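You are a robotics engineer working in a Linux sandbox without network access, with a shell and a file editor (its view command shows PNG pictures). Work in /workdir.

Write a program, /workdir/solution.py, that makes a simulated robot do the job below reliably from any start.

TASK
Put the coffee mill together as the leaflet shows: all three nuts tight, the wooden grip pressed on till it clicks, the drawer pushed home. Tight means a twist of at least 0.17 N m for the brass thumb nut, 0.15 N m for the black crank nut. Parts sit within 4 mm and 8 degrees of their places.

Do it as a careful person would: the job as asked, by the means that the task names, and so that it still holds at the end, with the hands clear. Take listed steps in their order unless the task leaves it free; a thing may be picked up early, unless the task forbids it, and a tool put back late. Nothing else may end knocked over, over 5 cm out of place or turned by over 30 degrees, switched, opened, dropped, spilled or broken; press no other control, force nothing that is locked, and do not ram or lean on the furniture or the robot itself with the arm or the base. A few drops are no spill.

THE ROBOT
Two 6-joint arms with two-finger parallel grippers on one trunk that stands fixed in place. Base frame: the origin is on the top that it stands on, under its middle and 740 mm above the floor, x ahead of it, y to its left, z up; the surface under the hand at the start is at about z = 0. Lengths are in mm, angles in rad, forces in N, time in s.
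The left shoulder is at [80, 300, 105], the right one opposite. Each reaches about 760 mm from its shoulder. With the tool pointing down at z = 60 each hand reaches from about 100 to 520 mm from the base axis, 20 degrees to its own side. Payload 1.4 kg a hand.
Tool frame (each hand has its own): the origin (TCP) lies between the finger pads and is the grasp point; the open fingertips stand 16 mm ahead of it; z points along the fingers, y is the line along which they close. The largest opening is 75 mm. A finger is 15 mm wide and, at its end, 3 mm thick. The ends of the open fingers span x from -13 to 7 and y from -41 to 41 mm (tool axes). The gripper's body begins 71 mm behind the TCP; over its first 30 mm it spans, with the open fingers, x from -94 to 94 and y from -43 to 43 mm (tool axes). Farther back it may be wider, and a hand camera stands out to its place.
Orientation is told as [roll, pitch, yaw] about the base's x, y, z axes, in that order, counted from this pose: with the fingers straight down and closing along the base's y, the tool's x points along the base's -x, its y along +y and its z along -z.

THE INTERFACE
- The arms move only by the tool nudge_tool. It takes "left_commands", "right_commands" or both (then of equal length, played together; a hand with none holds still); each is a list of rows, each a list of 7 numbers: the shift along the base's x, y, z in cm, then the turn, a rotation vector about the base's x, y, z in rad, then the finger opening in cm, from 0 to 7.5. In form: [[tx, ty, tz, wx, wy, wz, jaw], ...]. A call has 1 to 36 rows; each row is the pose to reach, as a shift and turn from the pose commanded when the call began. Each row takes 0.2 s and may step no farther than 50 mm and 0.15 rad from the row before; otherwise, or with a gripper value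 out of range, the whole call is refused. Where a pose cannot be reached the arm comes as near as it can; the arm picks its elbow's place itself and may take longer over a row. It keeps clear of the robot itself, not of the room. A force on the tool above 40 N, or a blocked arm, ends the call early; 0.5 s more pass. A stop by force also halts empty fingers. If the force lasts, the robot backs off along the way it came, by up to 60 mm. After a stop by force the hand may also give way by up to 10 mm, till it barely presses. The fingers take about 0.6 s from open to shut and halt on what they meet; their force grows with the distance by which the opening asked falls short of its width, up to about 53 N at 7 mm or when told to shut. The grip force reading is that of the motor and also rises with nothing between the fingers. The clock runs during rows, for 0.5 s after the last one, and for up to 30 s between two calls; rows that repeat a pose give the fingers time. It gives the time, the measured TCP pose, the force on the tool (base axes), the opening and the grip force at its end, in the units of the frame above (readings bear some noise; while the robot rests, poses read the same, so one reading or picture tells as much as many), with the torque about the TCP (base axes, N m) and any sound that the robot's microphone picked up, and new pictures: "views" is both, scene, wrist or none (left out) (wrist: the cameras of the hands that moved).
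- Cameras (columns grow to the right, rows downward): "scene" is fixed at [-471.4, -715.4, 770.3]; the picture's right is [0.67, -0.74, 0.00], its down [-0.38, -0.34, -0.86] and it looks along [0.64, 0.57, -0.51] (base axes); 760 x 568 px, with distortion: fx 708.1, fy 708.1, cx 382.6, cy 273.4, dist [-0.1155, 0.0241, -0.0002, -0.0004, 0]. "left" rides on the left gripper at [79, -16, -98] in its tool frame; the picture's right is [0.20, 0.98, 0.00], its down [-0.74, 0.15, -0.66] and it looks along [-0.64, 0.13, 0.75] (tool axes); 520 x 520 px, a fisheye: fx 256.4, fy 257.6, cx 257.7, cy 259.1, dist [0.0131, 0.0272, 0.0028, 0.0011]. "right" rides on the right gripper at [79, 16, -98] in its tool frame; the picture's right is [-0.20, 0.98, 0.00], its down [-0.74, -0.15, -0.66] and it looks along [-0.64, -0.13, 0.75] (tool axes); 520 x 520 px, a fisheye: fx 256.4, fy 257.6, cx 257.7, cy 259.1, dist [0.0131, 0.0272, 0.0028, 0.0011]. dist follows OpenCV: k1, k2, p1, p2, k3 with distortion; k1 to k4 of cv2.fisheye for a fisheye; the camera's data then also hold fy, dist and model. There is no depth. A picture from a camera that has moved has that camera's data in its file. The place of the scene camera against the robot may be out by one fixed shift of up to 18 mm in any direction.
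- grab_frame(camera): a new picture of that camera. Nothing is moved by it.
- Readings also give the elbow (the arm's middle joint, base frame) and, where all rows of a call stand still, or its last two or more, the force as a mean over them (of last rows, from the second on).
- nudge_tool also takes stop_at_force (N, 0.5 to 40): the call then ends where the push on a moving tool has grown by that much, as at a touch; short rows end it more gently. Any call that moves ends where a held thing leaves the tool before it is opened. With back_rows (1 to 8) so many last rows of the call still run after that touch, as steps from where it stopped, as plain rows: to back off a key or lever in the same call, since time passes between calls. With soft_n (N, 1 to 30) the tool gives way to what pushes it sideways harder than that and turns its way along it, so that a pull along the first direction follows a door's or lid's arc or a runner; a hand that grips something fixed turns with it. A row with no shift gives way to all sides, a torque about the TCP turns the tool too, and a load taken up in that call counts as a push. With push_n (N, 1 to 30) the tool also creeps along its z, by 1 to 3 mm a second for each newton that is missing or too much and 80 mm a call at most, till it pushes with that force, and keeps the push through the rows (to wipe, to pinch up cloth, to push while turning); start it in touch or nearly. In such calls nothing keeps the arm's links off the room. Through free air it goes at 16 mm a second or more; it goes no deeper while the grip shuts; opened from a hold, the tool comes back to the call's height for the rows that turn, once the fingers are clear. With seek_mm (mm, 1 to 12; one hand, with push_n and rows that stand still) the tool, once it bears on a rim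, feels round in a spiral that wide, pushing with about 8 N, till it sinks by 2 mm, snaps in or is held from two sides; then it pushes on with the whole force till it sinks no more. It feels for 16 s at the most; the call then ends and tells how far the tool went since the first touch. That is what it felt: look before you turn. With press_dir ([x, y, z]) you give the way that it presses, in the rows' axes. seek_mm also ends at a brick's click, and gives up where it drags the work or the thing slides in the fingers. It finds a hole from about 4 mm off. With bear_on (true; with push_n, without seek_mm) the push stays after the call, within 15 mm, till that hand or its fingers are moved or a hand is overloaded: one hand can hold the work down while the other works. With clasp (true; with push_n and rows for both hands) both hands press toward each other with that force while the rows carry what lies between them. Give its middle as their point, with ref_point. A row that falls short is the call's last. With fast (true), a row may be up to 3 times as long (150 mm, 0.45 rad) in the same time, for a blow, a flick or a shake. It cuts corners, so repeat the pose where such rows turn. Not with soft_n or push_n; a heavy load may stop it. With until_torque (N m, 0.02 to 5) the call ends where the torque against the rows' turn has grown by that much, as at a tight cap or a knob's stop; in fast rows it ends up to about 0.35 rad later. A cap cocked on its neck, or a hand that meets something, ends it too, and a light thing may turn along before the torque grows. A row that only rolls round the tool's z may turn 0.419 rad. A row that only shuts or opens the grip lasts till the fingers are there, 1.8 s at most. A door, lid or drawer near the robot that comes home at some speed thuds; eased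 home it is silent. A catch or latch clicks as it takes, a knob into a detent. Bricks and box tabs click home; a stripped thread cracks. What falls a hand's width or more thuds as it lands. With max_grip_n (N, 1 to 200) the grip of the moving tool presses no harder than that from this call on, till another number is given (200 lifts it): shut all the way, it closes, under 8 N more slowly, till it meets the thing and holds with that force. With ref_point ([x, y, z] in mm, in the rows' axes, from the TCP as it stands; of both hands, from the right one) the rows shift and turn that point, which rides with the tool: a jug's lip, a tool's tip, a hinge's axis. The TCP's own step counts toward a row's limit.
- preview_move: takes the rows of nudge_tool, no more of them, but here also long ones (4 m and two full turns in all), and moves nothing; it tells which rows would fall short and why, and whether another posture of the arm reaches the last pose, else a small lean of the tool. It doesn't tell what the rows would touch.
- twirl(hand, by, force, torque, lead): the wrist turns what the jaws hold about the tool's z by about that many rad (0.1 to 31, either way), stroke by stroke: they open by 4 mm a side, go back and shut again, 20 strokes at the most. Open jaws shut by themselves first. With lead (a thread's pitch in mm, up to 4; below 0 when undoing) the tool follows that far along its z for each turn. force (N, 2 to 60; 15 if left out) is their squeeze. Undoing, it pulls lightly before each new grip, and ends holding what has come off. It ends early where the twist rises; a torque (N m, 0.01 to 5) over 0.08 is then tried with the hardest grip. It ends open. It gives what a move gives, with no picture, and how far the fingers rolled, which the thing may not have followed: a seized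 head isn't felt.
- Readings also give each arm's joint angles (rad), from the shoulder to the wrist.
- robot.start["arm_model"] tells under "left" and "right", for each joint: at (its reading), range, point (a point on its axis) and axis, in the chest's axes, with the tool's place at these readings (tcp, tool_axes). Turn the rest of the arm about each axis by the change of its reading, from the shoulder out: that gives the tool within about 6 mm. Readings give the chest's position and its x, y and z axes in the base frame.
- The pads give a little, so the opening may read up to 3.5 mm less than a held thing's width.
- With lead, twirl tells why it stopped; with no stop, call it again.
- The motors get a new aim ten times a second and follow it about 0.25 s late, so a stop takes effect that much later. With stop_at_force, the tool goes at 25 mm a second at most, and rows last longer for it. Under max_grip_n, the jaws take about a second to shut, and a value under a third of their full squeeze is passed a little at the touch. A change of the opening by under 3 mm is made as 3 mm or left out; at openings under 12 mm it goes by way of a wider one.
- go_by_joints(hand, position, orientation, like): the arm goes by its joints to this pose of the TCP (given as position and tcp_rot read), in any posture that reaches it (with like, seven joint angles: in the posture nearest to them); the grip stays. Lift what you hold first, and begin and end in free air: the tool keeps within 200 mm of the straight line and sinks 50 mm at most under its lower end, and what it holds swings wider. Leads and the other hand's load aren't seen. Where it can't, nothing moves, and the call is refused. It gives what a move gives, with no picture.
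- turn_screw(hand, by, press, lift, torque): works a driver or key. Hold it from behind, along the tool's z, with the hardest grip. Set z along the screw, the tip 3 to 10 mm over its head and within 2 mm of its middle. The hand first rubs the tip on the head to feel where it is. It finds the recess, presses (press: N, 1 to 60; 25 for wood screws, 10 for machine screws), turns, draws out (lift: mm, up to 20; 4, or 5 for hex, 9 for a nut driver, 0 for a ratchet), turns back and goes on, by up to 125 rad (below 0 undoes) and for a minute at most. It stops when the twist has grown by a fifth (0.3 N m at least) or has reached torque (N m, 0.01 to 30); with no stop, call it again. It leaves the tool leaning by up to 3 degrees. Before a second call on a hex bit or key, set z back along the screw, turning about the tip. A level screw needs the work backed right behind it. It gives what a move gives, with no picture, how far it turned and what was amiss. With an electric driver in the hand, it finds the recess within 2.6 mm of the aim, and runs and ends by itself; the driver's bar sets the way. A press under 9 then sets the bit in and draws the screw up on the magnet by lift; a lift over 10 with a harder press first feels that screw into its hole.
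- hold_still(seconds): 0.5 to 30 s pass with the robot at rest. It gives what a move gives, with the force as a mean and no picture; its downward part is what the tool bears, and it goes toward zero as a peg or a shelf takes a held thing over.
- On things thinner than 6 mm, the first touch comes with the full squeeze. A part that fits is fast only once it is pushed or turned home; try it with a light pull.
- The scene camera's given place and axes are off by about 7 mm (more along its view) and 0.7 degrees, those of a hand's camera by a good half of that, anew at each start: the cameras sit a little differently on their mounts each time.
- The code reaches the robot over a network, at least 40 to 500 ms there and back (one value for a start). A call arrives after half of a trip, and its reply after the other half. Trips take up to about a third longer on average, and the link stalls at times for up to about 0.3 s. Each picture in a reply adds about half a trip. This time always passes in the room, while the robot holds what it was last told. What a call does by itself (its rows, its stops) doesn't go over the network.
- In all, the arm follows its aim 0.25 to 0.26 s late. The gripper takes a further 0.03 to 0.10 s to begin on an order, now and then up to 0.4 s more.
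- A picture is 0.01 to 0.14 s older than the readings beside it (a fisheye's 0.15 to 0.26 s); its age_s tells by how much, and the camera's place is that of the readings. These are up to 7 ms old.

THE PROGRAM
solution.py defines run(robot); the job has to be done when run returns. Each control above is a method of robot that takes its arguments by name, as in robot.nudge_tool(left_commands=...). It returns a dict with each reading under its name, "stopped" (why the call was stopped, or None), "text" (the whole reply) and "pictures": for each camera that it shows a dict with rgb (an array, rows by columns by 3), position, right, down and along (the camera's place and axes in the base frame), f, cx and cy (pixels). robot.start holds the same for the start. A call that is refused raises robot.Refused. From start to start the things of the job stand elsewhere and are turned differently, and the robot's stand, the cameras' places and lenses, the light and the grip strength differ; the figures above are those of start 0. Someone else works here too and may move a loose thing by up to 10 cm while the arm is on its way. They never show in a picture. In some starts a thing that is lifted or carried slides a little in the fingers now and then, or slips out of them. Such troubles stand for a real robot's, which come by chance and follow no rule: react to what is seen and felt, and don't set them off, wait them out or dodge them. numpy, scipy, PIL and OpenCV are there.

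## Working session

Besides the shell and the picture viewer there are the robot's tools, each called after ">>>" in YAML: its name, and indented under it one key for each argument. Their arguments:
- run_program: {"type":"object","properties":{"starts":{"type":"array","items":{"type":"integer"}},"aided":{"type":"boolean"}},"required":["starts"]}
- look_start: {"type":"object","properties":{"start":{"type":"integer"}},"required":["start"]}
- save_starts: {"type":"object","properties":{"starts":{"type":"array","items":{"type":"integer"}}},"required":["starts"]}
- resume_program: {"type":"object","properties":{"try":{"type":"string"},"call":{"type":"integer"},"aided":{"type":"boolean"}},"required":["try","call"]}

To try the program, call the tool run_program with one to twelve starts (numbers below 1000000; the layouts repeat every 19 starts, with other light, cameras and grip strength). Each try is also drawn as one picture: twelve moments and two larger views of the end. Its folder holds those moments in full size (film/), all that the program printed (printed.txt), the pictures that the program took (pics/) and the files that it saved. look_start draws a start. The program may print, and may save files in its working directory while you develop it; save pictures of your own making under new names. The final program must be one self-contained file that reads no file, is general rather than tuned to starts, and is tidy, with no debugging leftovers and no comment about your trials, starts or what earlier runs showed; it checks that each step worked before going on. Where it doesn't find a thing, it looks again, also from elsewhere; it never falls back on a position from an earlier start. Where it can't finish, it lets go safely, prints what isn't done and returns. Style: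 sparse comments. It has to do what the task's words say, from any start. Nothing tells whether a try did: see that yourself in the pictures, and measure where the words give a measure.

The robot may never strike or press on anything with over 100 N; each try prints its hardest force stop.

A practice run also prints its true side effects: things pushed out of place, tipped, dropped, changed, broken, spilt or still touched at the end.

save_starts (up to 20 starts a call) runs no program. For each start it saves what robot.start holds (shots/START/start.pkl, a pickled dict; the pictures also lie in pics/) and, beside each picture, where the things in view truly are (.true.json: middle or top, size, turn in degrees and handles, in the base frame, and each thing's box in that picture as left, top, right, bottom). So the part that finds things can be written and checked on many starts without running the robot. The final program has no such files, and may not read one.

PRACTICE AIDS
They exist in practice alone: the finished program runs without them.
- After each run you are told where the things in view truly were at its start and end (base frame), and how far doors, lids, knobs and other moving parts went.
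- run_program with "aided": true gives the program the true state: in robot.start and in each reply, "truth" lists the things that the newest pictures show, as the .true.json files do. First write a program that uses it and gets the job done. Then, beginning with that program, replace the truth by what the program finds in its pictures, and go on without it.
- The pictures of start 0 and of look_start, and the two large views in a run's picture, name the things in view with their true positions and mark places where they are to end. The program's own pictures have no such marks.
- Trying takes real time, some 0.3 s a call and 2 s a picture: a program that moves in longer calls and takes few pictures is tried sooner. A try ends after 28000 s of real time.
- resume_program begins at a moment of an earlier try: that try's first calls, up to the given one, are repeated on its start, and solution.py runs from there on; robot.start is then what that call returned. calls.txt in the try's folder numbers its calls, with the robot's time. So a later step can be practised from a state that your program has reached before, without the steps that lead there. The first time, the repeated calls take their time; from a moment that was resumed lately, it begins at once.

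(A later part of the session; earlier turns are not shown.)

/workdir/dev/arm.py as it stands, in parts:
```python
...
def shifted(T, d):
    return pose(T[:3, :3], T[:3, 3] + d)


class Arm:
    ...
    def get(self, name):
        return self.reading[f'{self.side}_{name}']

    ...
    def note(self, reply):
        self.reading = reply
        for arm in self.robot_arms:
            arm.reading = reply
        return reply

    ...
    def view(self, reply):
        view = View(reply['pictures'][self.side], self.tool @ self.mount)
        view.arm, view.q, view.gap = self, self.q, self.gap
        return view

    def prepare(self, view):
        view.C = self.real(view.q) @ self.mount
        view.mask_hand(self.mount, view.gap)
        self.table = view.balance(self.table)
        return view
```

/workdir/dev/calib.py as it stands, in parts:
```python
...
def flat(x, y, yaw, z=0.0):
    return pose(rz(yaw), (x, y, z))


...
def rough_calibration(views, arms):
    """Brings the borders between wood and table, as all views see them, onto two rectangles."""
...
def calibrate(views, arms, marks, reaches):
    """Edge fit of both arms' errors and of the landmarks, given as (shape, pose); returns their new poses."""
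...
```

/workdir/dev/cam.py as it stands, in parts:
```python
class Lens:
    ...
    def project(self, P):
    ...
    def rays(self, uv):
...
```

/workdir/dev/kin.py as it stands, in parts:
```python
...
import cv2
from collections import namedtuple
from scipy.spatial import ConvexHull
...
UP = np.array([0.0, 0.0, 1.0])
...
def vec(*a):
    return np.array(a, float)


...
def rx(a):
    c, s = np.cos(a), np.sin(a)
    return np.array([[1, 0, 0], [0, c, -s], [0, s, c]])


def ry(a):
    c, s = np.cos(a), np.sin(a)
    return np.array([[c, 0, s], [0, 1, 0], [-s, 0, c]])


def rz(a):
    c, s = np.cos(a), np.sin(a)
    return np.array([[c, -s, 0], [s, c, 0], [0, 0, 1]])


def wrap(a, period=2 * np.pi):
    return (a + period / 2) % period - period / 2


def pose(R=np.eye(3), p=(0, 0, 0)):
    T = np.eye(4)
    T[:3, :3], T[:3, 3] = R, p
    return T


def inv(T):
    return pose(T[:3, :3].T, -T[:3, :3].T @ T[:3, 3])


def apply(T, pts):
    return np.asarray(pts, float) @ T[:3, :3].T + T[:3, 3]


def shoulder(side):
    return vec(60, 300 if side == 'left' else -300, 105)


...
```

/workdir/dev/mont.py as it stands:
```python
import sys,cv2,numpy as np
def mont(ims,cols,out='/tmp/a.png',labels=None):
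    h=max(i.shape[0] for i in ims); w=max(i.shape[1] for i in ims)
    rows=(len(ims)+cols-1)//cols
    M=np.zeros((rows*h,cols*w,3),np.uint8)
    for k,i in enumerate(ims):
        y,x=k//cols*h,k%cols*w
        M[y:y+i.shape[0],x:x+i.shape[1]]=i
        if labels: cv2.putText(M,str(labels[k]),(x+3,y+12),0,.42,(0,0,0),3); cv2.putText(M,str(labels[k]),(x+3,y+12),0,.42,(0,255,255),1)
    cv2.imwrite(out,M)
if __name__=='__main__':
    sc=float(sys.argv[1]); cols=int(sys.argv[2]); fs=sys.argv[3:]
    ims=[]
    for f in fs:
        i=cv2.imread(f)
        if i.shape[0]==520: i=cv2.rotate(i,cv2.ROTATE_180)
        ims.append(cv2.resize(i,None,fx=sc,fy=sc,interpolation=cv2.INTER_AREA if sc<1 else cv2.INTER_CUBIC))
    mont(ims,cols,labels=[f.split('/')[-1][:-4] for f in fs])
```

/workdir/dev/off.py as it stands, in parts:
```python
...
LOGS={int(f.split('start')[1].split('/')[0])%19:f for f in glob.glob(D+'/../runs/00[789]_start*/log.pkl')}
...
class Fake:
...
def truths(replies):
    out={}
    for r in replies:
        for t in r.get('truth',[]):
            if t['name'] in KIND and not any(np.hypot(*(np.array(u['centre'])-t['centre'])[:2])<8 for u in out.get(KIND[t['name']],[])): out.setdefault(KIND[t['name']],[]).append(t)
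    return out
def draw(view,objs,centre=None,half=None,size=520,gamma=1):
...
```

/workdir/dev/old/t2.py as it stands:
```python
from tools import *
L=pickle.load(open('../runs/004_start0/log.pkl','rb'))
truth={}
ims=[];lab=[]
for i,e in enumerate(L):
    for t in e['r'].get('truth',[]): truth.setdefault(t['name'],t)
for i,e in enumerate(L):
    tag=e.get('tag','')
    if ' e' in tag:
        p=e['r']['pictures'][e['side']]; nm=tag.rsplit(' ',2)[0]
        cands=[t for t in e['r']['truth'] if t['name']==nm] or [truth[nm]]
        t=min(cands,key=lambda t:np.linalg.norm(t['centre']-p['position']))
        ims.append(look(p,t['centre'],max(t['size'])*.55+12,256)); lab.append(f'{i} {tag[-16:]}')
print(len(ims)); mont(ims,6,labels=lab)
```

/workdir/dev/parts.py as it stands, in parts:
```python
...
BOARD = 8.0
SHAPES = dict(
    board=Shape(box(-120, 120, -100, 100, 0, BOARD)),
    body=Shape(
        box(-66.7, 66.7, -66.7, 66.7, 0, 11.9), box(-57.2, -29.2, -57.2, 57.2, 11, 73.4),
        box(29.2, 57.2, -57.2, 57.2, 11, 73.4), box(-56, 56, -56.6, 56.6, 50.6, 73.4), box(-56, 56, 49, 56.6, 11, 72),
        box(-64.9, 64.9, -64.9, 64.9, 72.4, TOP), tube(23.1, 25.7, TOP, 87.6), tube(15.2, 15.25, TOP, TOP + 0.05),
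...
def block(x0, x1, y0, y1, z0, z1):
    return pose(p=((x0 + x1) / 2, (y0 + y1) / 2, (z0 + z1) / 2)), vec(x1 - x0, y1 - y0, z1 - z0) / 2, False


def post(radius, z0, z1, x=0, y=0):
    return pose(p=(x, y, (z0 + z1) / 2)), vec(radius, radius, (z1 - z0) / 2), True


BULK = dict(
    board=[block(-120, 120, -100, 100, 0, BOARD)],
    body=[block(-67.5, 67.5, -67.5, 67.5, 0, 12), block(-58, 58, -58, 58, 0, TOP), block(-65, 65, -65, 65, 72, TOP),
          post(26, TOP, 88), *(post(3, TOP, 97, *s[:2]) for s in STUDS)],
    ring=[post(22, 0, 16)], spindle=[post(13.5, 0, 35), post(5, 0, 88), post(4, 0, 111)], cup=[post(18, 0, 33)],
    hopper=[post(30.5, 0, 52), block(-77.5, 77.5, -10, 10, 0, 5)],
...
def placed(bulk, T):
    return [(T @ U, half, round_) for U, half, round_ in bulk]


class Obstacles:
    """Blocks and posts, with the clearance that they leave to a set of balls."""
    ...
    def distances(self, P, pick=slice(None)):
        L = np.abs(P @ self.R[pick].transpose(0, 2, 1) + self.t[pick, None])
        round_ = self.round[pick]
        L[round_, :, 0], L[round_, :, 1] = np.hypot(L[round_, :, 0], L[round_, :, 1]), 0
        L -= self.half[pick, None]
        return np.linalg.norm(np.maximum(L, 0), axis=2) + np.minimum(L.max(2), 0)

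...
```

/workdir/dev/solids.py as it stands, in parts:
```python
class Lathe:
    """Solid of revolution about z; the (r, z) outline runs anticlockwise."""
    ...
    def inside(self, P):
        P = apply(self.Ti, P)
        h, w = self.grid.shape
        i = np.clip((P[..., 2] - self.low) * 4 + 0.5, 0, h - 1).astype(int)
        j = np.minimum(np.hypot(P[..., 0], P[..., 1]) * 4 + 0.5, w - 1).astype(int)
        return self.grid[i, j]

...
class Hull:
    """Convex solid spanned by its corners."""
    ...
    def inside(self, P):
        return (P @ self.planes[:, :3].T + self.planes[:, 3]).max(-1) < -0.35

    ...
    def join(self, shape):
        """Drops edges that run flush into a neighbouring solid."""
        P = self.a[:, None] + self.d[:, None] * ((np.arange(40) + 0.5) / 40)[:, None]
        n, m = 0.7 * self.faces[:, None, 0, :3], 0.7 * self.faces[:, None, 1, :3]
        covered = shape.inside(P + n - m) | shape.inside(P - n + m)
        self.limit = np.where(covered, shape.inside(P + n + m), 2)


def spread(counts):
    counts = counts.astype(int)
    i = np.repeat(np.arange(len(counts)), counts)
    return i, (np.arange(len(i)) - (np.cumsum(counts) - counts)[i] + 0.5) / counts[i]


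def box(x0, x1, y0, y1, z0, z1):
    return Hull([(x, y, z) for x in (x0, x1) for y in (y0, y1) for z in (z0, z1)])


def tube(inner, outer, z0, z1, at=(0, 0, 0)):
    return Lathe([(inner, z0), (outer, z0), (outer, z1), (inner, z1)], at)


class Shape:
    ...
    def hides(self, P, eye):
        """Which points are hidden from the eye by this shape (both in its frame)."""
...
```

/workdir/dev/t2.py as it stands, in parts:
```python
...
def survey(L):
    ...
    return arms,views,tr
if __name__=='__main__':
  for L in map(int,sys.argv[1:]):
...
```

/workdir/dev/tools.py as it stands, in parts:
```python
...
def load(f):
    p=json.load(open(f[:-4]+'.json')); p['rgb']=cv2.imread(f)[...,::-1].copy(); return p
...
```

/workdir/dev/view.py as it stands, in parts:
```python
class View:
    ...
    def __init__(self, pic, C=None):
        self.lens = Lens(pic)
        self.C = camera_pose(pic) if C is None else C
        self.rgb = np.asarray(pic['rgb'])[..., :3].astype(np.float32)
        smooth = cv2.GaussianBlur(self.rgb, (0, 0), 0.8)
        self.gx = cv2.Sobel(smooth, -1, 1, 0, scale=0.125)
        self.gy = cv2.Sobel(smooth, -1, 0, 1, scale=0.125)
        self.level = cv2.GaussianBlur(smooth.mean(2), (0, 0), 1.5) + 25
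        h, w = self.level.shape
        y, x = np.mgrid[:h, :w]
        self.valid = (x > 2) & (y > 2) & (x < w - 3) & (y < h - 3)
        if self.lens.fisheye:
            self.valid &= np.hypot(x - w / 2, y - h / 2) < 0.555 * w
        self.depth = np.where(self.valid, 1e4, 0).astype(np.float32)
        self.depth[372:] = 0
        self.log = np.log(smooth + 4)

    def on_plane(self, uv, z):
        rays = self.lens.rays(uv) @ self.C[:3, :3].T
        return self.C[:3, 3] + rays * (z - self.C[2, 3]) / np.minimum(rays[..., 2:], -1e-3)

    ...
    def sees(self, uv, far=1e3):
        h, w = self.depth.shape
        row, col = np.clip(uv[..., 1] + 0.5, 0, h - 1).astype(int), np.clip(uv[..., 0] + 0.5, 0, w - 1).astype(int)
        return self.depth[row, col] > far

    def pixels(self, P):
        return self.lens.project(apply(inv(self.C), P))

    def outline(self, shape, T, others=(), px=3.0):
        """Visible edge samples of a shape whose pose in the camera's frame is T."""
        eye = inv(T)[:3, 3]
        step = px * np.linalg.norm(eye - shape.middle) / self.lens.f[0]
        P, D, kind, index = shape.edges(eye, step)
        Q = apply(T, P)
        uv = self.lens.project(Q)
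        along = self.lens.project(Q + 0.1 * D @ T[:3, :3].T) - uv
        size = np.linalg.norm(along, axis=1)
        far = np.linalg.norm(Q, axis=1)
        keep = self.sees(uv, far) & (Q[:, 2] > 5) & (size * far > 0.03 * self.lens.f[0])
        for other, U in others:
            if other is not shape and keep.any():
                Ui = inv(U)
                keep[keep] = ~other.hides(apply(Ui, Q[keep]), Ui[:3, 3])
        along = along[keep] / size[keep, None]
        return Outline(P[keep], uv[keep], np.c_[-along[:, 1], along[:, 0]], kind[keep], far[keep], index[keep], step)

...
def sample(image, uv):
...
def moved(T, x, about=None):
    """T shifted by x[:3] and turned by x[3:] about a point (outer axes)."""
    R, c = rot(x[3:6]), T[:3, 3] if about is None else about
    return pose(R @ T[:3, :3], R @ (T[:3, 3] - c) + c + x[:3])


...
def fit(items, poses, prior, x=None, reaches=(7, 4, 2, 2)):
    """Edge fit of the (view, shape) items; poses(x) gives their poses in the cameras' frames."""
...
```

```bash
cd /workdir/dev; cat > t3.py <<'E'
from t2 import *
def true_pose(k,t,G):
    sh=SHAPES[k]; R=rz(np.radians(t['yaw']))
    if t['tilt']==180: R=R@rx(np.pi)
    elif t['tilt']>4: return None
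    T=pose(R,np.array(t['centre'])-R@sh.middle)
    if t['tilt']==0 and k!='crank': T[2,3]=t['foot_top_z'][0]
    T[:3,3]+=G(T[:3,3]); return T
def interior(v,sh,T,others):
    c=v.pixels(apply(T,sh.corners)); lo,hi=np.clip(c.min(0),0,519).astype(int),np.clip(c.max(0),0,519).astype(int)
    uv=np.stack(np.meshgrid(np.arange(lo[0],hi[0]+1),np.arange(lo[1],hi[1]+1)),-1).reshape(-1,2)
    uv=uv[v.valid[uv[:,1],uv[:,0]]]
    if len(uv)>600: uv=uv[np.random.choice(len(uv),600,False)]
    if not len(uv): return uv
    P=v.C[:3,3]+v.lens.rays(uv)@v.C[:3,:3].T*700; Ti=inv(T); ok=np.ones(len(uv),bool)
    for d in ((0,0),(1.2,0),(-1.2,0),(0,1.2),(0,-1.2)):
        P=v.C[:3,3]+v.lens.rays(uv+d)@v.C[:3,:3].T*700
        ok&=sh.hides(apply(Ti,P),apply(Ti,v.C[:3,3]))
    far=np.linalg.norm(T[:3,3]-v.C[:3,3]); P=v.C[:3,3]+v.lens.rays(uv)@v.C[:3,:3].T*far
    for s,U in others:
        if U is not T: ok&=~s.hides(apply(inv(U),P),apply(inv(U),v.C[:3,3]))
    return uv[ok]
col={}; cal={}
for L in map(int,sys.argv[2:]):
    arms,views,tr=survey(L); B=rough_calibration(views,arms); B,f=calibrate(views,arms,[(SHAPES['board'],T) for T in B],(8,5,3,2))
    B.sort(key=lambda T:-T[1,3]); tb=[np.array(tr[k][0]['centre'][:2]) for k in('burr board','crank board')]
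    def G(p):
        u=np.clip((p[1]-tb[1][1])/460,0,1); return np.r_[u*(B[0][:2,3]-tb[0])+(1-u)*(B[1][:2,3]-tb[1]),0]
    body=true_pose('body',tr['body'][0],G)
    (B[0],B[1],body),f=calibrate(views,arms,[(SHAPES['board'],B[0]),(SHAPES['board'],B[1]),(SHAPES['body'],body)],(10,8,5,3,2,2))
    print(L,(B[0][:2,3]-tb[0]).round(1),(B[1][:2,3]-tb[1]).round(1),(body[:2,3]-tr['body'][0]['centre'][:2]).round(1),np.median(f.score[2::3][f.seen[2::3]>50]).round(2))
    objs=[('body',body)]
    for k,ts in tr.items():
        if k in SHAPES and k!='body':
            for t in ts:
                T=true_pose(k,t,G)
                if T is None: continue
                vs=[v for v in views if v.sees(v.pixels(T[:3,3])) and np.linalg.norm(T[:3,3]-v.C[:3,3])<420]
                if not vs: continue
                g=fit([(v,SHAPES[k]) for v in vs],lambda x:[inv(v.C)@moved(T,x) for v in vs],[3,3,.5,.01,.01,.02],reaches=(4,2,2))
                objs.append((k,moved(T,g.x)))
    for k,T in objs:
        for v in views:
            if np.linalg.norm(T[:3,3]-v.C[:3,3])<400:
                uv=interior(v,SHAPES[k],T,[(SHAPES[n],U) for n,U in objs]); col.setdefault(k,[]).append(v.colour[uv[:,1],uv[:,0]])
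    for v in views:
        uv=np.random.randint(0,520,(3000,2)); uv=uv[v.valid[uv[:,1],uv[:,0]]]; P=v.on_plane(uv,8)
        d=np.min([(np.abs(apply(inv(T),P)[:,:2])-[120,100]).max(1) for T in B],0); ok=np.linalg.norm(P-v.C[:3,3],axis=1)<450
        for k,T in objs: ok&=~SHAPES[k].hides(apply(inv(T),P),apply(inv(T),v.C[:3,3]))
        for k,m in (('board',ok&(d<-3)),('table',ok&(d>8)&(d<70)&(P[:,0]>130))): col.setdefault(k,[]).append(v.colour[uv[m,1],uv[m,0]])
    cal[L]=([(a.theta,a.mount) for a in arms],B,objs)
pickle.dump(({k:np.vstack(c) for k,c in col.items()},cal),open(sys.argv[1],'wb'))
E
export OMP_NUM_THREADS=1; (python t3.py /tmp/c1.pkl 0 1 2 3 4 5 6 7 8 9 > /tmp/o1 2>&1 &  python t3.py /tmp/c2.pkl 10 11 12 13 14 15 16 17 18 > /tmp/o2 2>&1; wait); cat /tmp/o1 /tmp/o2
cat > t4.py <<'E'
from off import *
a,b=[pickle.load(open(f'/tmp/c{i}.pkl','rb')) for i in(1,2)]
col={k:np.vstack([a[0][k],b[0][k]]) for k in a[0]}; pickle.dump((col,{**a[1],**b[1]}),open('col.pkl','wb'))
ims=[];lab=[]
for k,c in col.items():
    row=[]
    for j,rg in((1,(-1.5,.5)),(2,(-2,1.2))):
        h=np.histogram2d(c[:,j],c[:,0],[130,130],[rg,(-.3,1.3)])[0][::-1]; h=(255*(h/h.max())**.35).astype(np.uint8); h=cv2.applyColorMap(cv2.resize(h,None,fx=1.5,fy=1.5),cv2.COLORMAP_INFERNO)
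        for x in (0,.5,1): h[::3,int((x+.3)/1.6*195)]=160
        for y in (0,-.5,-1): h[int((rg[1]-y)/(rg[1]-rg[0])*195),::3]=160
        row.append(h)
    ims.append(np.hstack(row)); lab.append(k)
mont(ims,4,labels=lab)
E
python t4.py
```

```text
0 [-9.1  1.5] [-6.5 -0.2] [-8.4  0.6] 0.56
1 [-2.9  1.3] [-1.2 -0.9] [-1.8  0.7] 0.59
2 [-4.5  2. ] [-2.2 -0.6] [-3.6  0.9] 0.59
3 [-5.3  4.3] [-0.4  2.6] [-3.   4.1] 0.56
4 [-7.9  3.6] [-4.3  1.7] [-5.8  2.8] 0.57
5 [4.8 2.6] [7.6 0.5] [6.6 1.8] 0.6
6 [-2.2 -0.8] [-3.1 -2.8] [-2.  -1.7] 0.63
7 [ 0.3 -0.2] [ 3.2 -2.2] [ 1.6 -0.9] 0.57
8 [8.9 0.9] [ 9.5 -1.9] [9.5 0.2] 0.56
9 [-2.4  2.1] [-1.5 -0.2] [-1.4  1.6] 0.61
10 [-0.6 -0.1] [ 2.1 -2.4] [ 1.  -1.2] 0.6
11 [-2.   2.9] [-2.7  1.5] [-2.6  2.2] 0.56
12 [-9.   4.5] [-6.8  1.3] [-7.8  3.4] 0.56
13 [3.  3.8] [4.9 1. ] [3.9 2.7] 0.6
14 [-2.5  3.3] [-2.9  1.5] [-2.6  2.6] 0.58
15 [ 2.3 -3.3] [ 0.8 -4.9] [ 1.9 -4.1] 0.57
16 [8.1 1.6] [ 8.7 -1.7] [8.2 0.1] 0.58
17 [-9.1  2.2] [-6.2  0.3] [-7.8  1.4] 0.59
18 [-3.4  1.9] [-2.1 -0.1] [-3.  1.] 0.55
```

View /tmp/a.png

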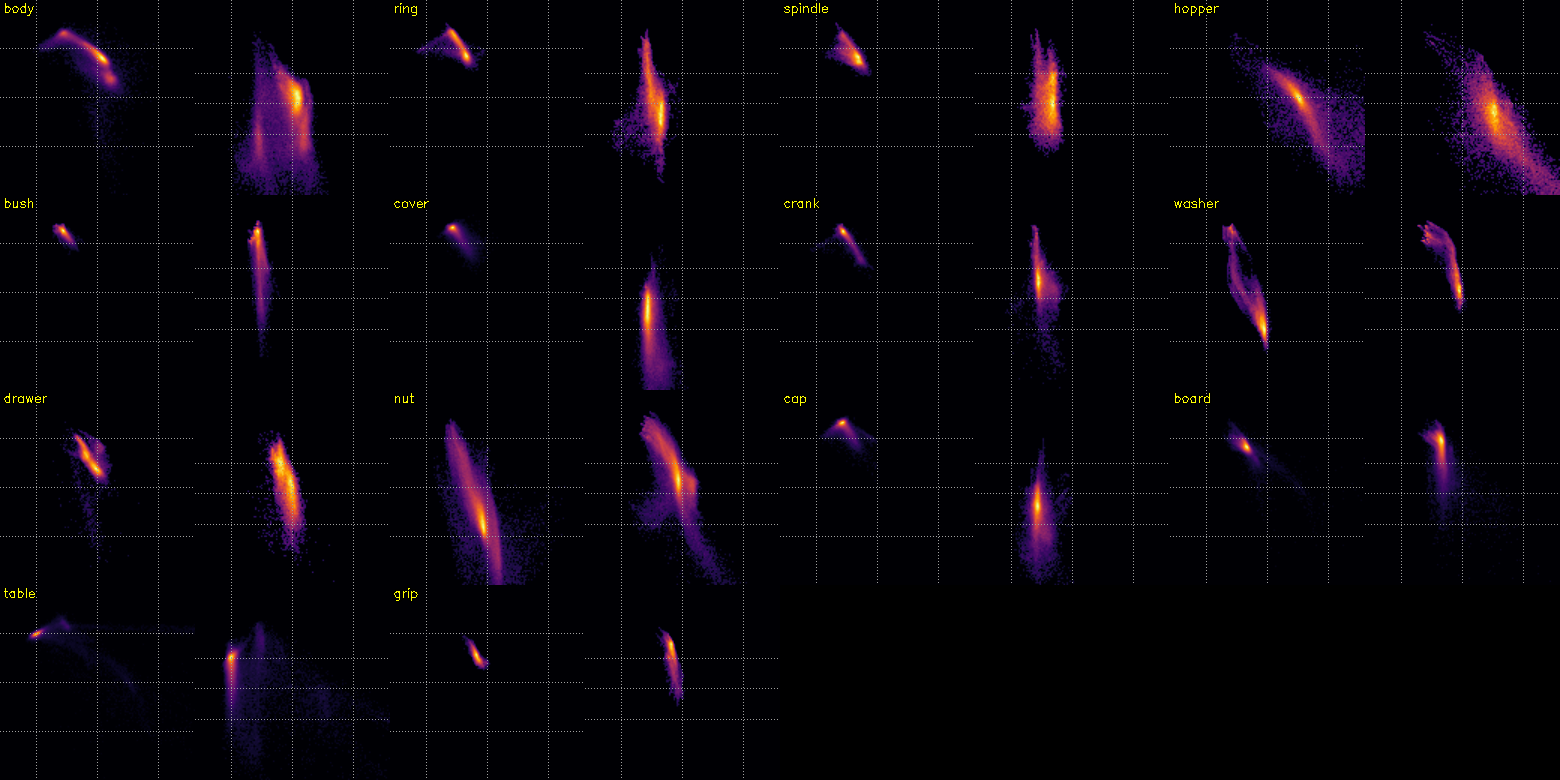

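```bash
cd /workdir/dev; cat >> t2.py <<'E'
def calibrated(L):
    col,cal=pickle.load(open('col.pkl','rb')); th,B,objs=cal[L]
    st,out=pickle.load(open(LOGS[L],'rb')); robot=Fake(st); arms=[Arm(robot,s) for s in('right','left')]; views=[]
    for a,(a.theta,a.mount) in zip(arms,th):
        a.robot_arms=arms
        for side,r in [(a.side,st)]+out:
            if side==a.side: a.note(r); views.append(a.prepare(a.view(r)))
    tr=truths([st]+[r for _,r in out]+[dict(truth=t) for c in('scene','left','right') for t in [json.load(open(f'../shots/{L}/pics/000_{c}.true.json'))['things']]])
    return arms,views,tr,B,objs
E
sed -i 's/^    for a,(a.theta,a.mount) in zip(arms,th):/    for a,(t_,m_) in zip(arms,th):\n        a.theta,a.mount=t_,m_/' t2.py
cat > t5.py <<'E'
from t2 import *
st={}; tilts={}
g=np.stack(np.meshgrid(np.arange(-130,130,.5),np.arange(110,-110,-.5),[8.]),-1)[:,:,0]
for L in range(19):
    arms,views,tr,B,objs=calibrated(L)
    for k,ts in tr.items():
        for t in ts:
            if t['tilt']: tilts.setdefault(k,[]).append((L,t['tilt'],int(t['centre'][2])))
    for b,vi in((1,2),(1,3),(1,4),(1,9),(0,13),(0,14)):
        v=views[vi]; uv=v.pixels(apply(B[b],g)); im=sample(v.rgb,uv); im[~v.sees(uv)]=np.nan; st.setdefault(vi,[]).append(im.astype(np.float16))
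for k,v in tilts.items(): print(k,v)
print(tr['leaflet'],tr['dish'],tr['crank board'],tr['burr board'])
mont([np.nan_to_num(np.nanmedian(np.array(s,np.float32),0))[...,::-1].astype(np.uint8) for s in st.values()],3)
E
python t5.py 2>/dev/null
```

```text
bush [(0, 180, 9), (7, 90, 12), (15, 63, 11)]
crank [(0, 3, 21), (1, 8, 18), (2, 5, 20), (4, 3, 21), (5, 5, 20), (6, 3, 21), (12, 8, 18), (13, 3, 21), (18, 3, 21)]
grip [(0, 78, 21), (1, 78, 21), (2, 78, 21), (3, 78, 13), (4, 53, 18), (5, 78, 21), (6, 78, 13), (8, 78, 21), (9, 76, 21), (11, 78, 21), (13, 78, 21), (14, 78, 13), (16, 76, 13), (17, 78, 13), (18, 78, 21)]
nut [(1, 180, 10), (8, 90, 12), (9, 4, 10), (10, 4, 10), (14, 180, 10), (16, 90, 12)]
cap [(1, 96, 14), (6, 180, 12), (13, 96, 14), (14, 180, 12), (15, 180, 12)]
drawer [(3, 12, 30), (5, 6, 30)]
ring [(4, 23, 15), (7, 21, 15)]
hopper [(4, 8, 30), (8, 5, 32), (10, 10, 31), (12, 9, 31), (14, 11, 31)]
[{'name': 'coffee mill leaflet', 'centre': [615.0, 149.0, 133.0], 'size': [420.0, 193.0, 265.0], 'yaw': -90.0, 'tilt': 0, 'foot_top_z': [0.0, 265.0]}] [{'name': 'small ball dish', 'centre': [375.0, -326.0, 10.0], 'size': [52.0, 52.0, 20.0], 'yaw': -65.0, 'tilt': 0, 'foot_top_z': [0.0, 20.0]}] [{'name': 'crank board', 'centre': [332.0, -115.0, 10.0], 'size': [240.0, 200.0, 20.0], 'yaw': -90.0, 'tilt': 0, 'foot_top_z': [0.0, 20.0]}] [{'name': 'burr board', 'centre': [330.0, 350.0, 17.0], 'size': [240.0, 200.0, 33.0], 'yaw': -90.0, 'tilt': 0, 'foot_top_z': [0.0, 33.0]}]
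```

View /tmp/a.png

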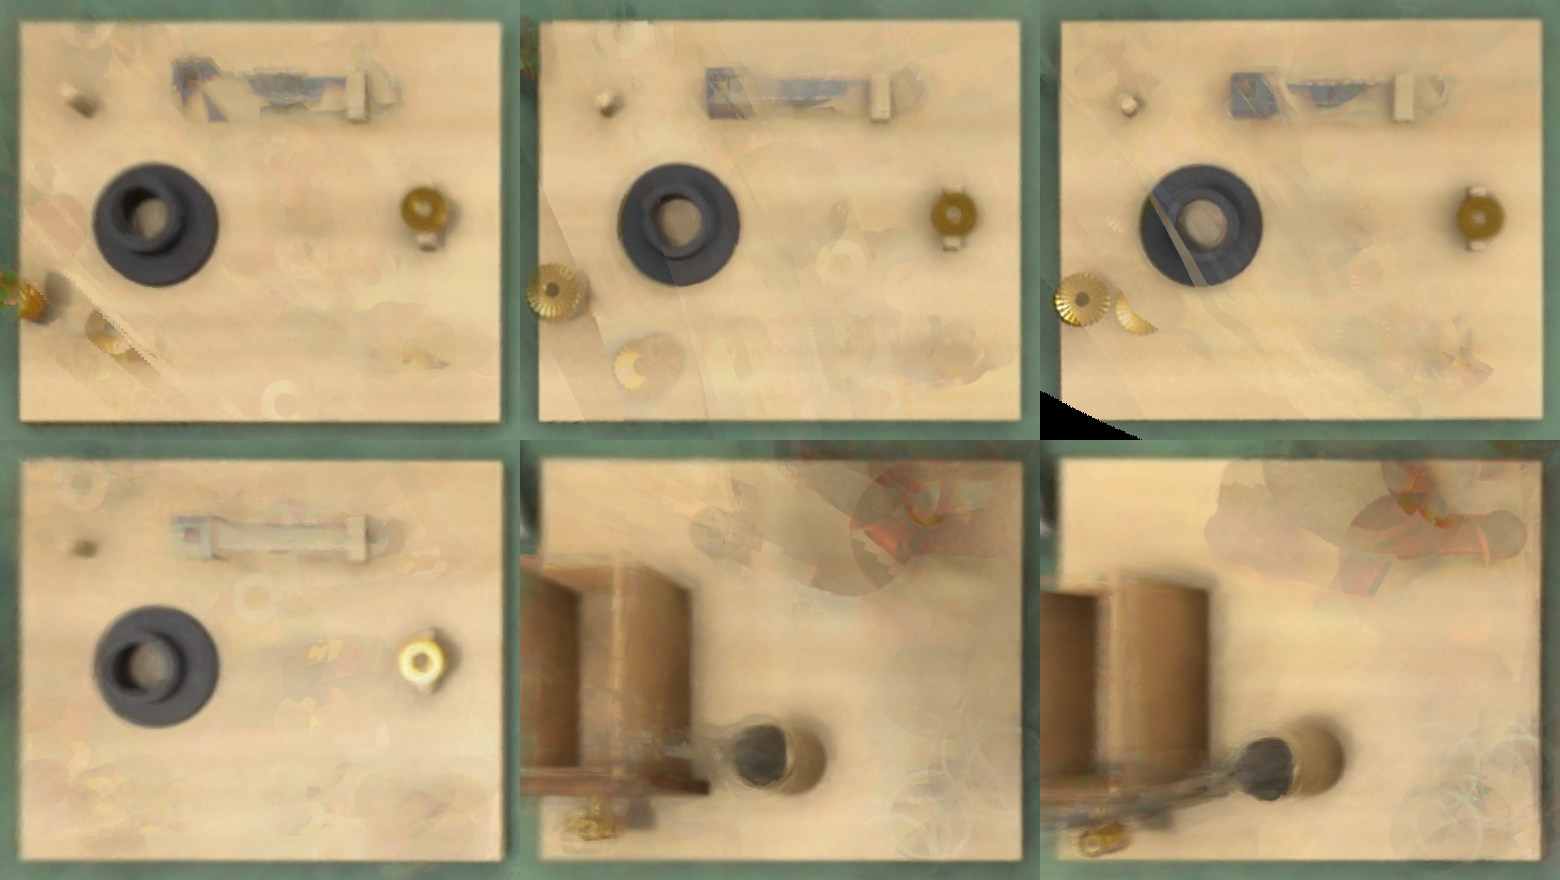

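```bash
cd /workdir/dev; cat > t6.py <<'E'
from t2 import *
col,_=pickle.load(open('col.pkl','rb'))
G=dict(table=['table'],board=['board'],beech=['drawer'],grip=['grip'],walnut=['body'],copper=['hopper'],brass=['nut','washer'],black=['cover','cap'],steel=['ring','spindle','crank'],white=['bush'])
for m,ks in G.items():
    c=np.vstack([col[k][np.random.choice(len(col[k]),8000)] for k in ks]).astype(float)[:,[2,0,1]]
    if m=='walnut': c=c[c[:,1]>.4]
    if m=='table': c=c[abs(c[:,1])<.13]
    if m=='board': c=c[(abs(c[:,1]-.35)<.15)&(c[:,0]>-.6)]
    mu,S=c.mean(0),np.cov(c.T)
    for _ in range(30):
        d=c-mu; w=9/(6+(d@np.linalg.inv(S)*d).sum(1)); mu=(w[:,None]*c).sum(0)/w.sum(); S=(d.T*w)@d/len(c)
    Lc=np.linalg.cholesky(S); print(f"    {m}=({', '.join('%.2f'%v for v in mu)}, {', '.join('%.3f'%v for v in Lc[np.tril_indices(3)])}),")
ims=[]
for L,vi in((15,4),(15,9),(0,19),(0,1)):
    arms,views,tr,B,objs=calibrated(L); v=views[vi]; t=tr['leaflet'][0]
    T=flat(*(np.array(t['centre'][:2])+B[1][:2,3]-tr['crank board'][0]['centre'][:2]),np.radians(t['yaw']))
    d=tr['dish'][0]; D_=flat(*(np.array(d['centre'][:2])+B[1][:2,3]-tr['crank board'][0]['centre'][:2]),0)
    if vi==1: ims.append(draw(v,[(Shape(tube(23,26,0,20)),D_)],D_[:3,3],50,size=600))
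    else: ims.append(draw(v,[(Shape(box(-210,210,-96.5,96.5,0,265)),T)],size=700))
mont(ims,4)
E
python t6.py
```

```text
    table=(-0.06, 0.00, -0.00, 0.136, -0.000, 0.018, 0.003, 0.010, 0.008),
    board=(0.30, 0.32, -0.08, 0.147, -0.009, 0.020, 0.017, -0.014, 0.023),
    beech=(-0.27, 0.44, -0.22, 0.305, -0.037, 0.036, 0.058, -0.058, 0.056),
    grip=(0.09, 0.41, -0.23, 0.170, -0.012, 0.016, 0.031, -0.020, 0.024),
    walnut=(-0.50, 0.53, -0.11, 0.272, -0.021, 0.040, 0.062, -0.047, 0.041),
    copper=(-0.85, 0.82, -0.58, 0.464, -0.153, 0.093, 0.141, -0.059, 0.139),
    brass=(-0.13, 0.43, -0.74, 0.323, -0.065, 0.041, 0.189, -0.115, 0.114),
    black=(-0.77, 0.22, 0.15, 0.245, -0.005, 0.025, 0.012, -0.017, 0.028),
    steel=(-0.36, 0.27, 0.02, 0.326, -0.028, 0.045, 0.061, -0.070, 0.039),
    white=(0.36, 0.22, 0.12, 0.286, -0.011, 0.021, 0.020, -0.015, 0.020),
```

View /tmp/a.png

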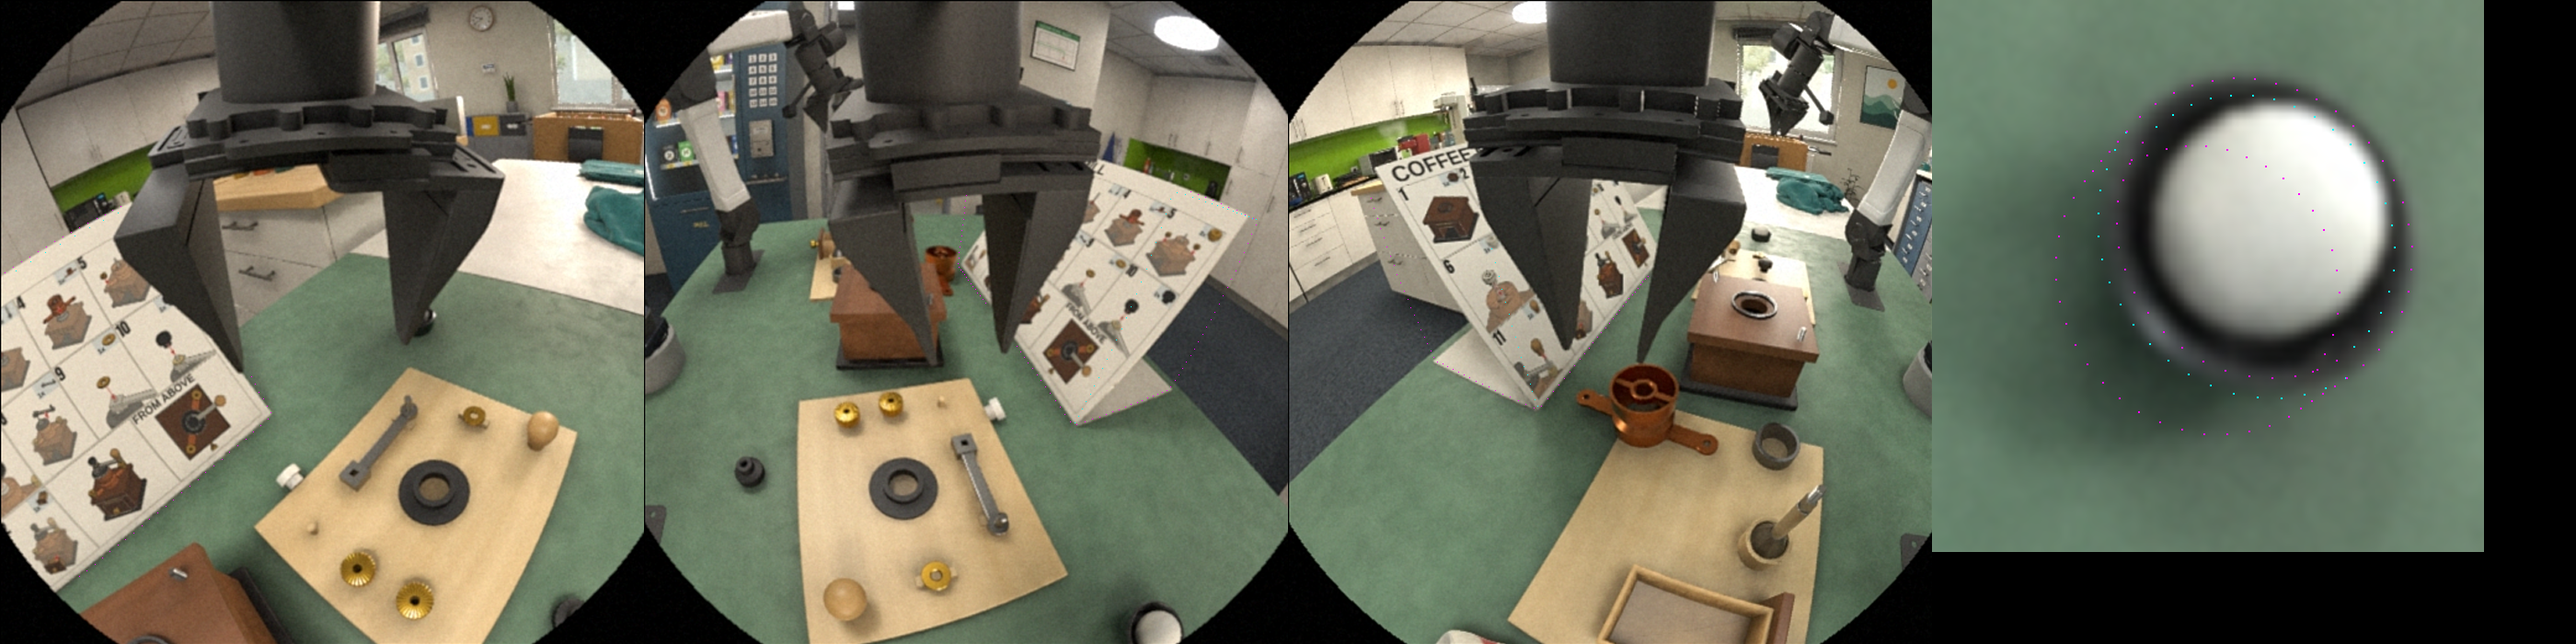

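```bash
cd /workdir/dev; python - <<'E'
s=open('parts.py').read()
s=s.replace('''    body=Shape(
''','''    leaflet=Shape(Hull([(x, y + d, z) for x in (-210, 210) for y, z in ((-96.5, 0), (37, 265)) for d in (0, 3)]),
                  box(-210, 210, -95, 96.5, 0, 2)),
    dish=Shape(Lathe([(0, 0), (18, 0), (26, 20), (23.5, 20), (17, 4), (0, 4)]),
               Lathe([(17.5 * np.sin(a), 22 - 17.5 * np.cos(a)) for a in np.linspace(0, np.pi, 13)])),
    body=Shape(
''')
s=s.replace('''    body=[block''','''    leaflet=[(pose(rx(-0.467), (0, -27, 132)), vec(212, 5, 150), False), block(-210, 210, -97, 97, 0, 3)],
    dish=[post(27, 0, 21), post(18, 0, 40)],
    pegs=[post(5, 0, 20, -85, 55), block(45, 55, 47, 73, 0, 13), block(80, 90, -16, 16, 0, 16)],
    body=[block''')
open('parts.py','w').write(s)
s=open('view.py').read()
s=s.replace("        self.log = np.log(smooth + 4)\n","        self.log = np.log(smooth + 4)\n        self.screens, self.materials = [], None\n")
s=s.replace("for other, U in others:","for other, U in [*others, *self.screens]:")
open('view.py','w').write(s)
E
cat > find.py <<'E'
# Colour against the table's as (light, red, blue): the mean, then the lower triangle of its spread.
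MATERIALS = dict(
    table=(-0.06, 0.00, 0.00, 0.25, 0.000, 0.030, 0.003, 0.010, 0.020),
    board=(0.27, 0.325, -0.08, 0.19, -0.014, 0.020, 0.024, -0.014, 0.025),
    beech=(-0.27, 0.44, -0.22, 0.30, -0.037, 0.036, 0.058, -0.058, 0.056),
    maple=(0.09, 0.41, -0.23, 0.20, -0.014, 0.020, 0.035, -0.020, 0.028),
    walnut=(-0.50, 0.53, -0.11, 0.27, -0.021, 0.040, 0.062, -0.047, 0.041),
    copper=(-0.85, 0.82, -0.58, 0.46, -0.153, 0.093, 0.141, -0.059, 0.139),
    brass=(-0.13, 0.43, -0.74, 0.36, -0.075, 0.041, 0.230, -0.115, 0.114),
    black=(-0.80, 0.22, 0.15, 0.28, -0.005, 0.028, 0.012, -0.017, 0.032),
    steel=(-0.30, 0.26, 0.04, 0.33, -0.028, 0.045, 0.061, -0.070, 0.039),
    white=(0.36, 0.22, 0.12, 0.29, -0.011, 0.024, 0.020, -0.015, 0.024))

# Materials, the tilts at which it can rest, and its symmetry about z (degrees).
LOOKS = dict(
    body=(['walnut'], [0], 90), leaflet=(['white'], [0], 360), dish=(['black', 'white'], [0], 0),
    hopper=(['copper'], [0], 180), drawer=(['beech', 'maple', 'walnut'], [0], 360), cover=(['black'], [0, 180], 0),
    spindle=(['steel'], [0], 0), ring=(['steel', 'black'], [0, 180, 22], 0), crank=(['steel', 'white'], [0], 360),
    nut=(['brass'], [0, 180, 90, 54], 0), washer=(['brass'], [0], 0), cap=(['black'], [0, 180, 96, 60], 0),
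    bush=(['white'], [0, 180, 90, 63], 0), grip=(['maple'], [0, 78, 54], 0))

Found = namedtuple('Found', 'pose merit edge colour')


def material_map(view, names):
    if view.materials is None:
        c = view.colour[:368].transpose(2, 0, 1)
        odds = []
        for light, red, blue, a, b, d, e, f, g in MATERIALS.values():
            u = (c[2] - light) / a
            v = (c[0] - red - b * u) / d
            w = (c[1] - blue - e * u - f * v) / g
            odds.append(np.float32(1 / (a * d * g)) / (1 + (u * u + v * v + w * w) / 5) ** 4)
        view.materials = dict(zip(MATERIALS, (odds / (sum(odds) + 0.5)).astype(np.float16)))
    return sum(view.materials[name].astype(np.float32) for name in names)


def share(views, names, P):
    """How much of these materials the views see at the points; what the mill hides is left out."""
    total, weight = np.zeros((2, *P.shape[:-1]))
    for view in views:
        L = apply(inv(view.C), P)
        uv, far = view.lens.project(L), np.linalg.norm(L, axis=-1)
        w = view.sees(uv, far) * (200 / far) ** 3
        total += w * sample(material_map(view, names), uv)
        weight += w if 'walnut' in names else w * (1 - 0.8 * sample(material_map(view, ['walnut']), uv))
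    return total / (weight + 0.02)


@lru_cache(None)
def probes(name):
    """Points within the thing, and points just beside it."""
    shape = SHAPES[name]
    gap = 3 + shape.radius / 20
    P = np.random.default_rng(1).uniform(shape.low - 2 * gap, np.minimum(shape.high, [300, 300, 110]) + 2 * gap, (60000, 3))
    off = Obstacles(BULK[name]).distances(P).min(0)
    within = shape.inside(P) & (P[:, 2] > (36 if name == 'spindle' else 0)) & (P[:, 2] < 110)
    return P[within][:90], P[(off > gap) & (off < 2 * gap)][:130]


def rests(name):
    """The ways it can lie on a level top, its middle above the origin."""
    shape, (_, tilts, period) = SHAPES[name], LOOKS[name]
    for tilt in tilts:
        span = period if tilt in (0, 180) else 360
        for yaw in np.arange(0, max(span, 1), np.clip(420 / shape.radius, 4, 24)):
            R = rz(np.radians(yaw)) @ ry(np.radians(tilt))
            yield tilt, pose(R, [*-(R @ shape.middle)[:2], -(shape.corners @ R[2]).min()])


def best_views(views, point, count):
    near = [(np.linalg.norm(point - v.C[:3, 3]), k) for k, v in enumerate(views)]
    return [views[k] for far, k in sorted(near) if views[k].sees(views[k].pixels(point), far - 10)][:count]


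def refine(name, T, views, prior, reaches=(5, 3, 2)):
    shape = SHAPES[name]
    about, inward = apply(T, shape.middle), [inv(view.C) for view in views]
    f = fit([(view, shape) for view in views], lambda x: [Ci @ moved(T, x, about) for Ci in inward], prior, reaches=reaches)
    T = moved(T, f.x, about)
    within, beside = (apply(T, P) for P in probes(name))
    colour = share(views, LOOKS[name][0], within).mean() - 0.5 * share(views, LOOKS[name][0], beside).mean()
    edge = (f.score * f.seen).sum() / (f.seen.sum() + 10)
    odd = np.sum((f.x / prior)[2:5] ** 2)
    return Found(T, (edge - 0.2) * np.sqrt(f.seen.sum()) * np.sqrt(max(colour, 0.01)) * np.exp(-odd / 60), edge, colour)


def search(name, views, world, low, high, seeds=5):
    """The places between two corners on the table where the thing may lie, best first."""
    shape, materials, (within, beside) = SHAPES[name], LOOKS[name][0], probes(name)
    cell = float(np.clip(shape.radius / 14, 2.5, 10))
    taken = world.taken(name)

    def columns(low, high, step):
        return np.stack(np.meshgrid(np.arange(low[0], high[0], step), np.arange(low[1], high[1], step), [0.0], indexing='ij'), -1)[:, :, 0]

    grid = columns(low, high, max(cell, 4))
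    grid[..., 2] = world.support(grid) + min(within[:, 2].mean(), 60)
    heat = share(views, materials, grid) * (taken.distances(grid.reshape(-1, 3)).min(0).reshape(grid.shape[:2]) > 3)
    heat = cv2.GaussianBlur(heat, (0, 0), within[:, :2].std(0).mean() / max(cell, 4))
    guesses = []
    for _ in range(seeds):
        centre = grid.reshape(-1, 3)[heat.argmax()]
        heat[np.linalg.norm(grid - centre, axis=2) < shape.radius] = 0
        play, near = int(shape.radius * 0.45 / cell + 3), best_views(views, centre, 8)
        if not near:
            continue
        half = play + int((1.1 * shape.radius + 7) / cell + 1)
        floor = columns(centre - half * cell, centre + (half + 0.5) * cell, cell)
        rise, levels = max(cell, 4), int((min(shape.high[2], 110) + 30) / max(cell, 4))
        volume = share(near, materials, floor[:, :, None] + np.arange(levels)[:, None] * rise * UP)
        at = np.argwhere(np.ones((2 * play + 1,) * 2)) + half - play
        ground = world.support(floor[at[:, 0], at[:, 1]])
        for tilt, T in rests(name):
            score = 0
            for P, sign in ((apply(T, within), 1), (apply(T, beside), -0.8)):
                i = np.clip(at[:, None] + np.rint(P[P[:, 2] > 0, :2] / cell).astype(int), 0, 2 * half)
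                k = np.minimum(np.rint((ground[:, None] + P[P[:, 2] > 0, 2]) / rise).astype(int), levels - 1)
                score = score + sign * volume[i[..., 0], i[..., 1], k].mean(1)
            k = score.argmax()
            guesses.append((score[k], (len(heat[heat == 0]), tilt), shifted(T, floor[tuple(at[k])] + ground[k] * UP), near[:5]))
    guesses.sort(key=lambda g: -g[0])
    found, tried = [], {}
    for score, group, T, near in guesses:
        tried[group] = tried.get(group, 0) + 1
        if score > 0.4 * guesses[0][0] and tried[group] <= (2 if shape.radius < 30 else 4) and len(found) < 30:
            reaches = (12, 8, 5, 3, 2) if shape.radius > 70 else (6, 4, 2.5)
            found.append(refine(name, T, near, world.leeway(name, T), tuple(int(r) for r in reaches)))
    free = [f for f in found if np.mean(taken.distances(apply(f.pose, within)).min(0) < -1) < 0.15]
    return sorted(free, key=lambda f: -f.merit)
E
cat > world.py <<'E'
def kind(name):
    return name.rstrip('12')


class World:
    """Where the things are."""

    def __init__(self, boards):
        self.boards = sorted(boards, key=lambda T: T[1, 3])
        self.things = {}

    def fixed(self):
        return [block(-400, 1000, -900, 900, -60, 0), post(62, 0, 140, 0, 0), post(50, 0, 600, -20, 0),
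                *(item for T in self.boards for item in placed(BULK['board'], T)), *placed(BULK['pegs'], self.boards[0]),
                *placed(BULK['cup'], self.boards[1] @ pose(p=(5, -50, 0)))]

    def bulk(self, *without):
        return [item for name, T in self.things.items() if name not in without for item in placed(BULK[kind(name)], T)]

    def taken(self, name):
        bases = [post(75, 0, 200, *shoulder(side)[:2]) for side in ('left', 'right')]
        cup = [] if name == 'spindle' else placed(BULK['cup'], self.boards[1] @ pose(p=(5, -50, 0)))
        return Obstacles(self.bulk(name) + bases + cup + [post(70, 0, 300, 0, 0)])

    def support(self, P):
        height = np.zeros(P.shape[:-1])
        for T in self.boards:
            height[(np.abs(apply(inv(T), P)[..., :2]) < [120, 100]).all(-1)] = BOARD
        return np.where((np.abs(apply(inv(self.boards[0]), P)[..., :2] - [85, 0]) < [5, 12]).all(-1), 16, height)

    def leeway(self, name, T):
        """How far a thing found near T may be off it; it may lean where the ground under it is uneven."""
        under = self.support(apply(T, SHAPES[name].corners))
        if name == 'crank' or np.ptp(under) > 0 and name not in ('body', 'leaflet', 'washer'):
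            return vec(5, 5, 3, 0.15, 0.15, 0.15)
        return vec(5, 5, 0.8, 0.03, 0.03, 0.15) * (1 if SHAPES[name].radius < 70 else vec(3, 3, 1, 0.2, 0.2, 1))
E
sed -i 's/^from collections import namedtuple/from collections import namedtuple\nfrom functools import lru_cache/' kin.py
echo "kin cam solids view parts arm calib find world plan job" > modules.txt
cat > t7.py <<'E'
from t2 import *
def report(name,f,tr,off):
    sh=SHAPES[kind(name)]; c=apply(f.pose,sh.middle); t=min(tr[kind(name)],key=lambda t:np.linalg.norm(c-off-t['centre']))
    tilt=np.degrees(np.arccos(np.clip(f.pose[2,2],-1,1))); yaw=np.degrees(np.arctan2(f.pose[1,0],f.pose[0,0])); per=LOOKS[kind(name)][2]
    e=c-off-t['centre']; dy=wrap(yaw-t['yaw'],per) if per else 0
    bad=np.linalg.norm(e)>5 or abs(tilt-t['tilt'])>14 or abs(dy)>5
    return bad,'%-7s e=%s tilt %3d/%3d dyaw %4.1f  merit %.2f edge %.2f col %.2f'%(name,e.round(1),tilt,t['tilt'],dy,f.merit,f.edge,f.colour)
if __name__=='__main__':
 for L in map(int,sys.argv[1:]):
    arms,views,tr,B,objs=calibrated(L); w=World(B); off=np.r_[objs[0][1][:2,3]-tr['body'][0]['centre'][:2],0]; t0=time.time()
    for name in 'body leaflet dish hopper drawer cover spindle ring crank nut1 nut2 washer cap bush grip'.split():
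        t1=time.time(); fs=search(kind(name),views,w,(40,-520),(720 if name=='leaflet' else 540,600))
        if not fs: print(L,name,'none'); continue
        f=fs[0]; w.things[name]=f.pose
        if kind(name) not in tr: continue
        bad,txt=report(name,f,tr,off); alt=[g for g in fs if np.linalg.norm(apply(g.pose,SHAPES[kind(name)].middle)-apply(f.pose,SHAPES[kind(name)].middle))>10]
        if bad or len(sys.argv)==2 or alt and name!='nut1' and alt[0].merit>.7*f.merit: print(L,'BAD' if bad else '   ',txt,'| alt %.2f'%(alt[0].merit if alt else 0),'t %.1f'%(time.time()-t1))
    print(L,'time %.0f'%(time.time()-t0))
E
OMP_NUM_THREADS=1 python t7.py 15
```

```text
15     body    e=[-0.1  0.1 -0.8] tilt   0/  0 dyaw -0.2  merit 16.24 edge 0.59 col 0.51 | alt -2.52 t 15.2
15     leaflet e=[ 3.9 -0.2 -0.1] tilt   0/  0 dyaw -0.3  merit 4.48 edge 0.54 col 0.47 | alt -1.20 t 4.8
15 BAD dish    e=[-426.9   -2.6    9.7] tilt   0/  0 dyaw  0.0  merit -0.75 edge 0.14 col 0.47 | alt -0.82 t 1.0
15     hopper  e=[ 0.9 -0.1 -0.9] tilt   0/  0 dyaw -0.2  merit 11.32 edge 0.55 col 0.61 | alt -2.17 t 5.2
15     drawer  e=[ 1.5  0.7 -0.1] tilt   0/  0 dyaw  0.5  merit 9.71 edge 0.52 col 0.61 | alt 3.43 t 6.0
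15     cover   e=[-1.6 -1.1  0.5] tilt   0/  0 dyaw  0.0  merit 10.53 edge 0.67 col 0.64 | alt -0.71 t 1.1
15     spindle e=[ 0.5  0.7 -0.1] tilt   0/  0 dyaw  0.0  merit 4.45 edge 0.46 col 0.47 | alt -0.90 t 1.4
15     ring    e=[ 0.3  0.7 -0.1] tilt   0/  0 dyaw  0.0  merit 8.19 edge 0.65 col 0.57 | alt -0.56 t 1.9
15 BAD crank   e=[-23.6 740.9  -4.7] tilt   9/  0 dyaw 68.1  merit -0.29 edge 0.18 col 0.46 | alt -0.73 t 2.8
15     nut1    e=[-1.  -0.  -0.1] tilt   1/  0 dyaw  0.0  merit 4.92 edge 0.56 col 0.74 | alt 3.93 t 2.4
15     nut2    e=[-0.7 -0.2 -0.7] tilt   0/  0 dyaw  0.0  merit 4.65 edge 0.54 col 0.77 | alt 1.05 t 2.3
15     washer  e=[-1.7 -0.8 -0.5] tilt   0/  0 dyaw  0.0  merit 4.53 edge 0.54 col 0.79 | alt -0.42 t 0.8
15     cap     e=[-1.3  0.5  0.2] tilt 179/180 dyaw  0.0  merit 6.32 edge 0.57 col 0.77 | alt -0.46 t 2.0
15 BAD bush    e=[-123.6  658.8   -0.7] tilt  64/ 63 dyaw  0.0  merit 0.48 edge 0.24 col 0.56 | alt -0.17 t 2.1
15     grip    e=[-2.  -0.1  0.9] tilt   2/  0 dyaw  0.0  merit 3.46 edge 0.54 col 0.72 | alt -0.11 t 1.9
15 time 51
```

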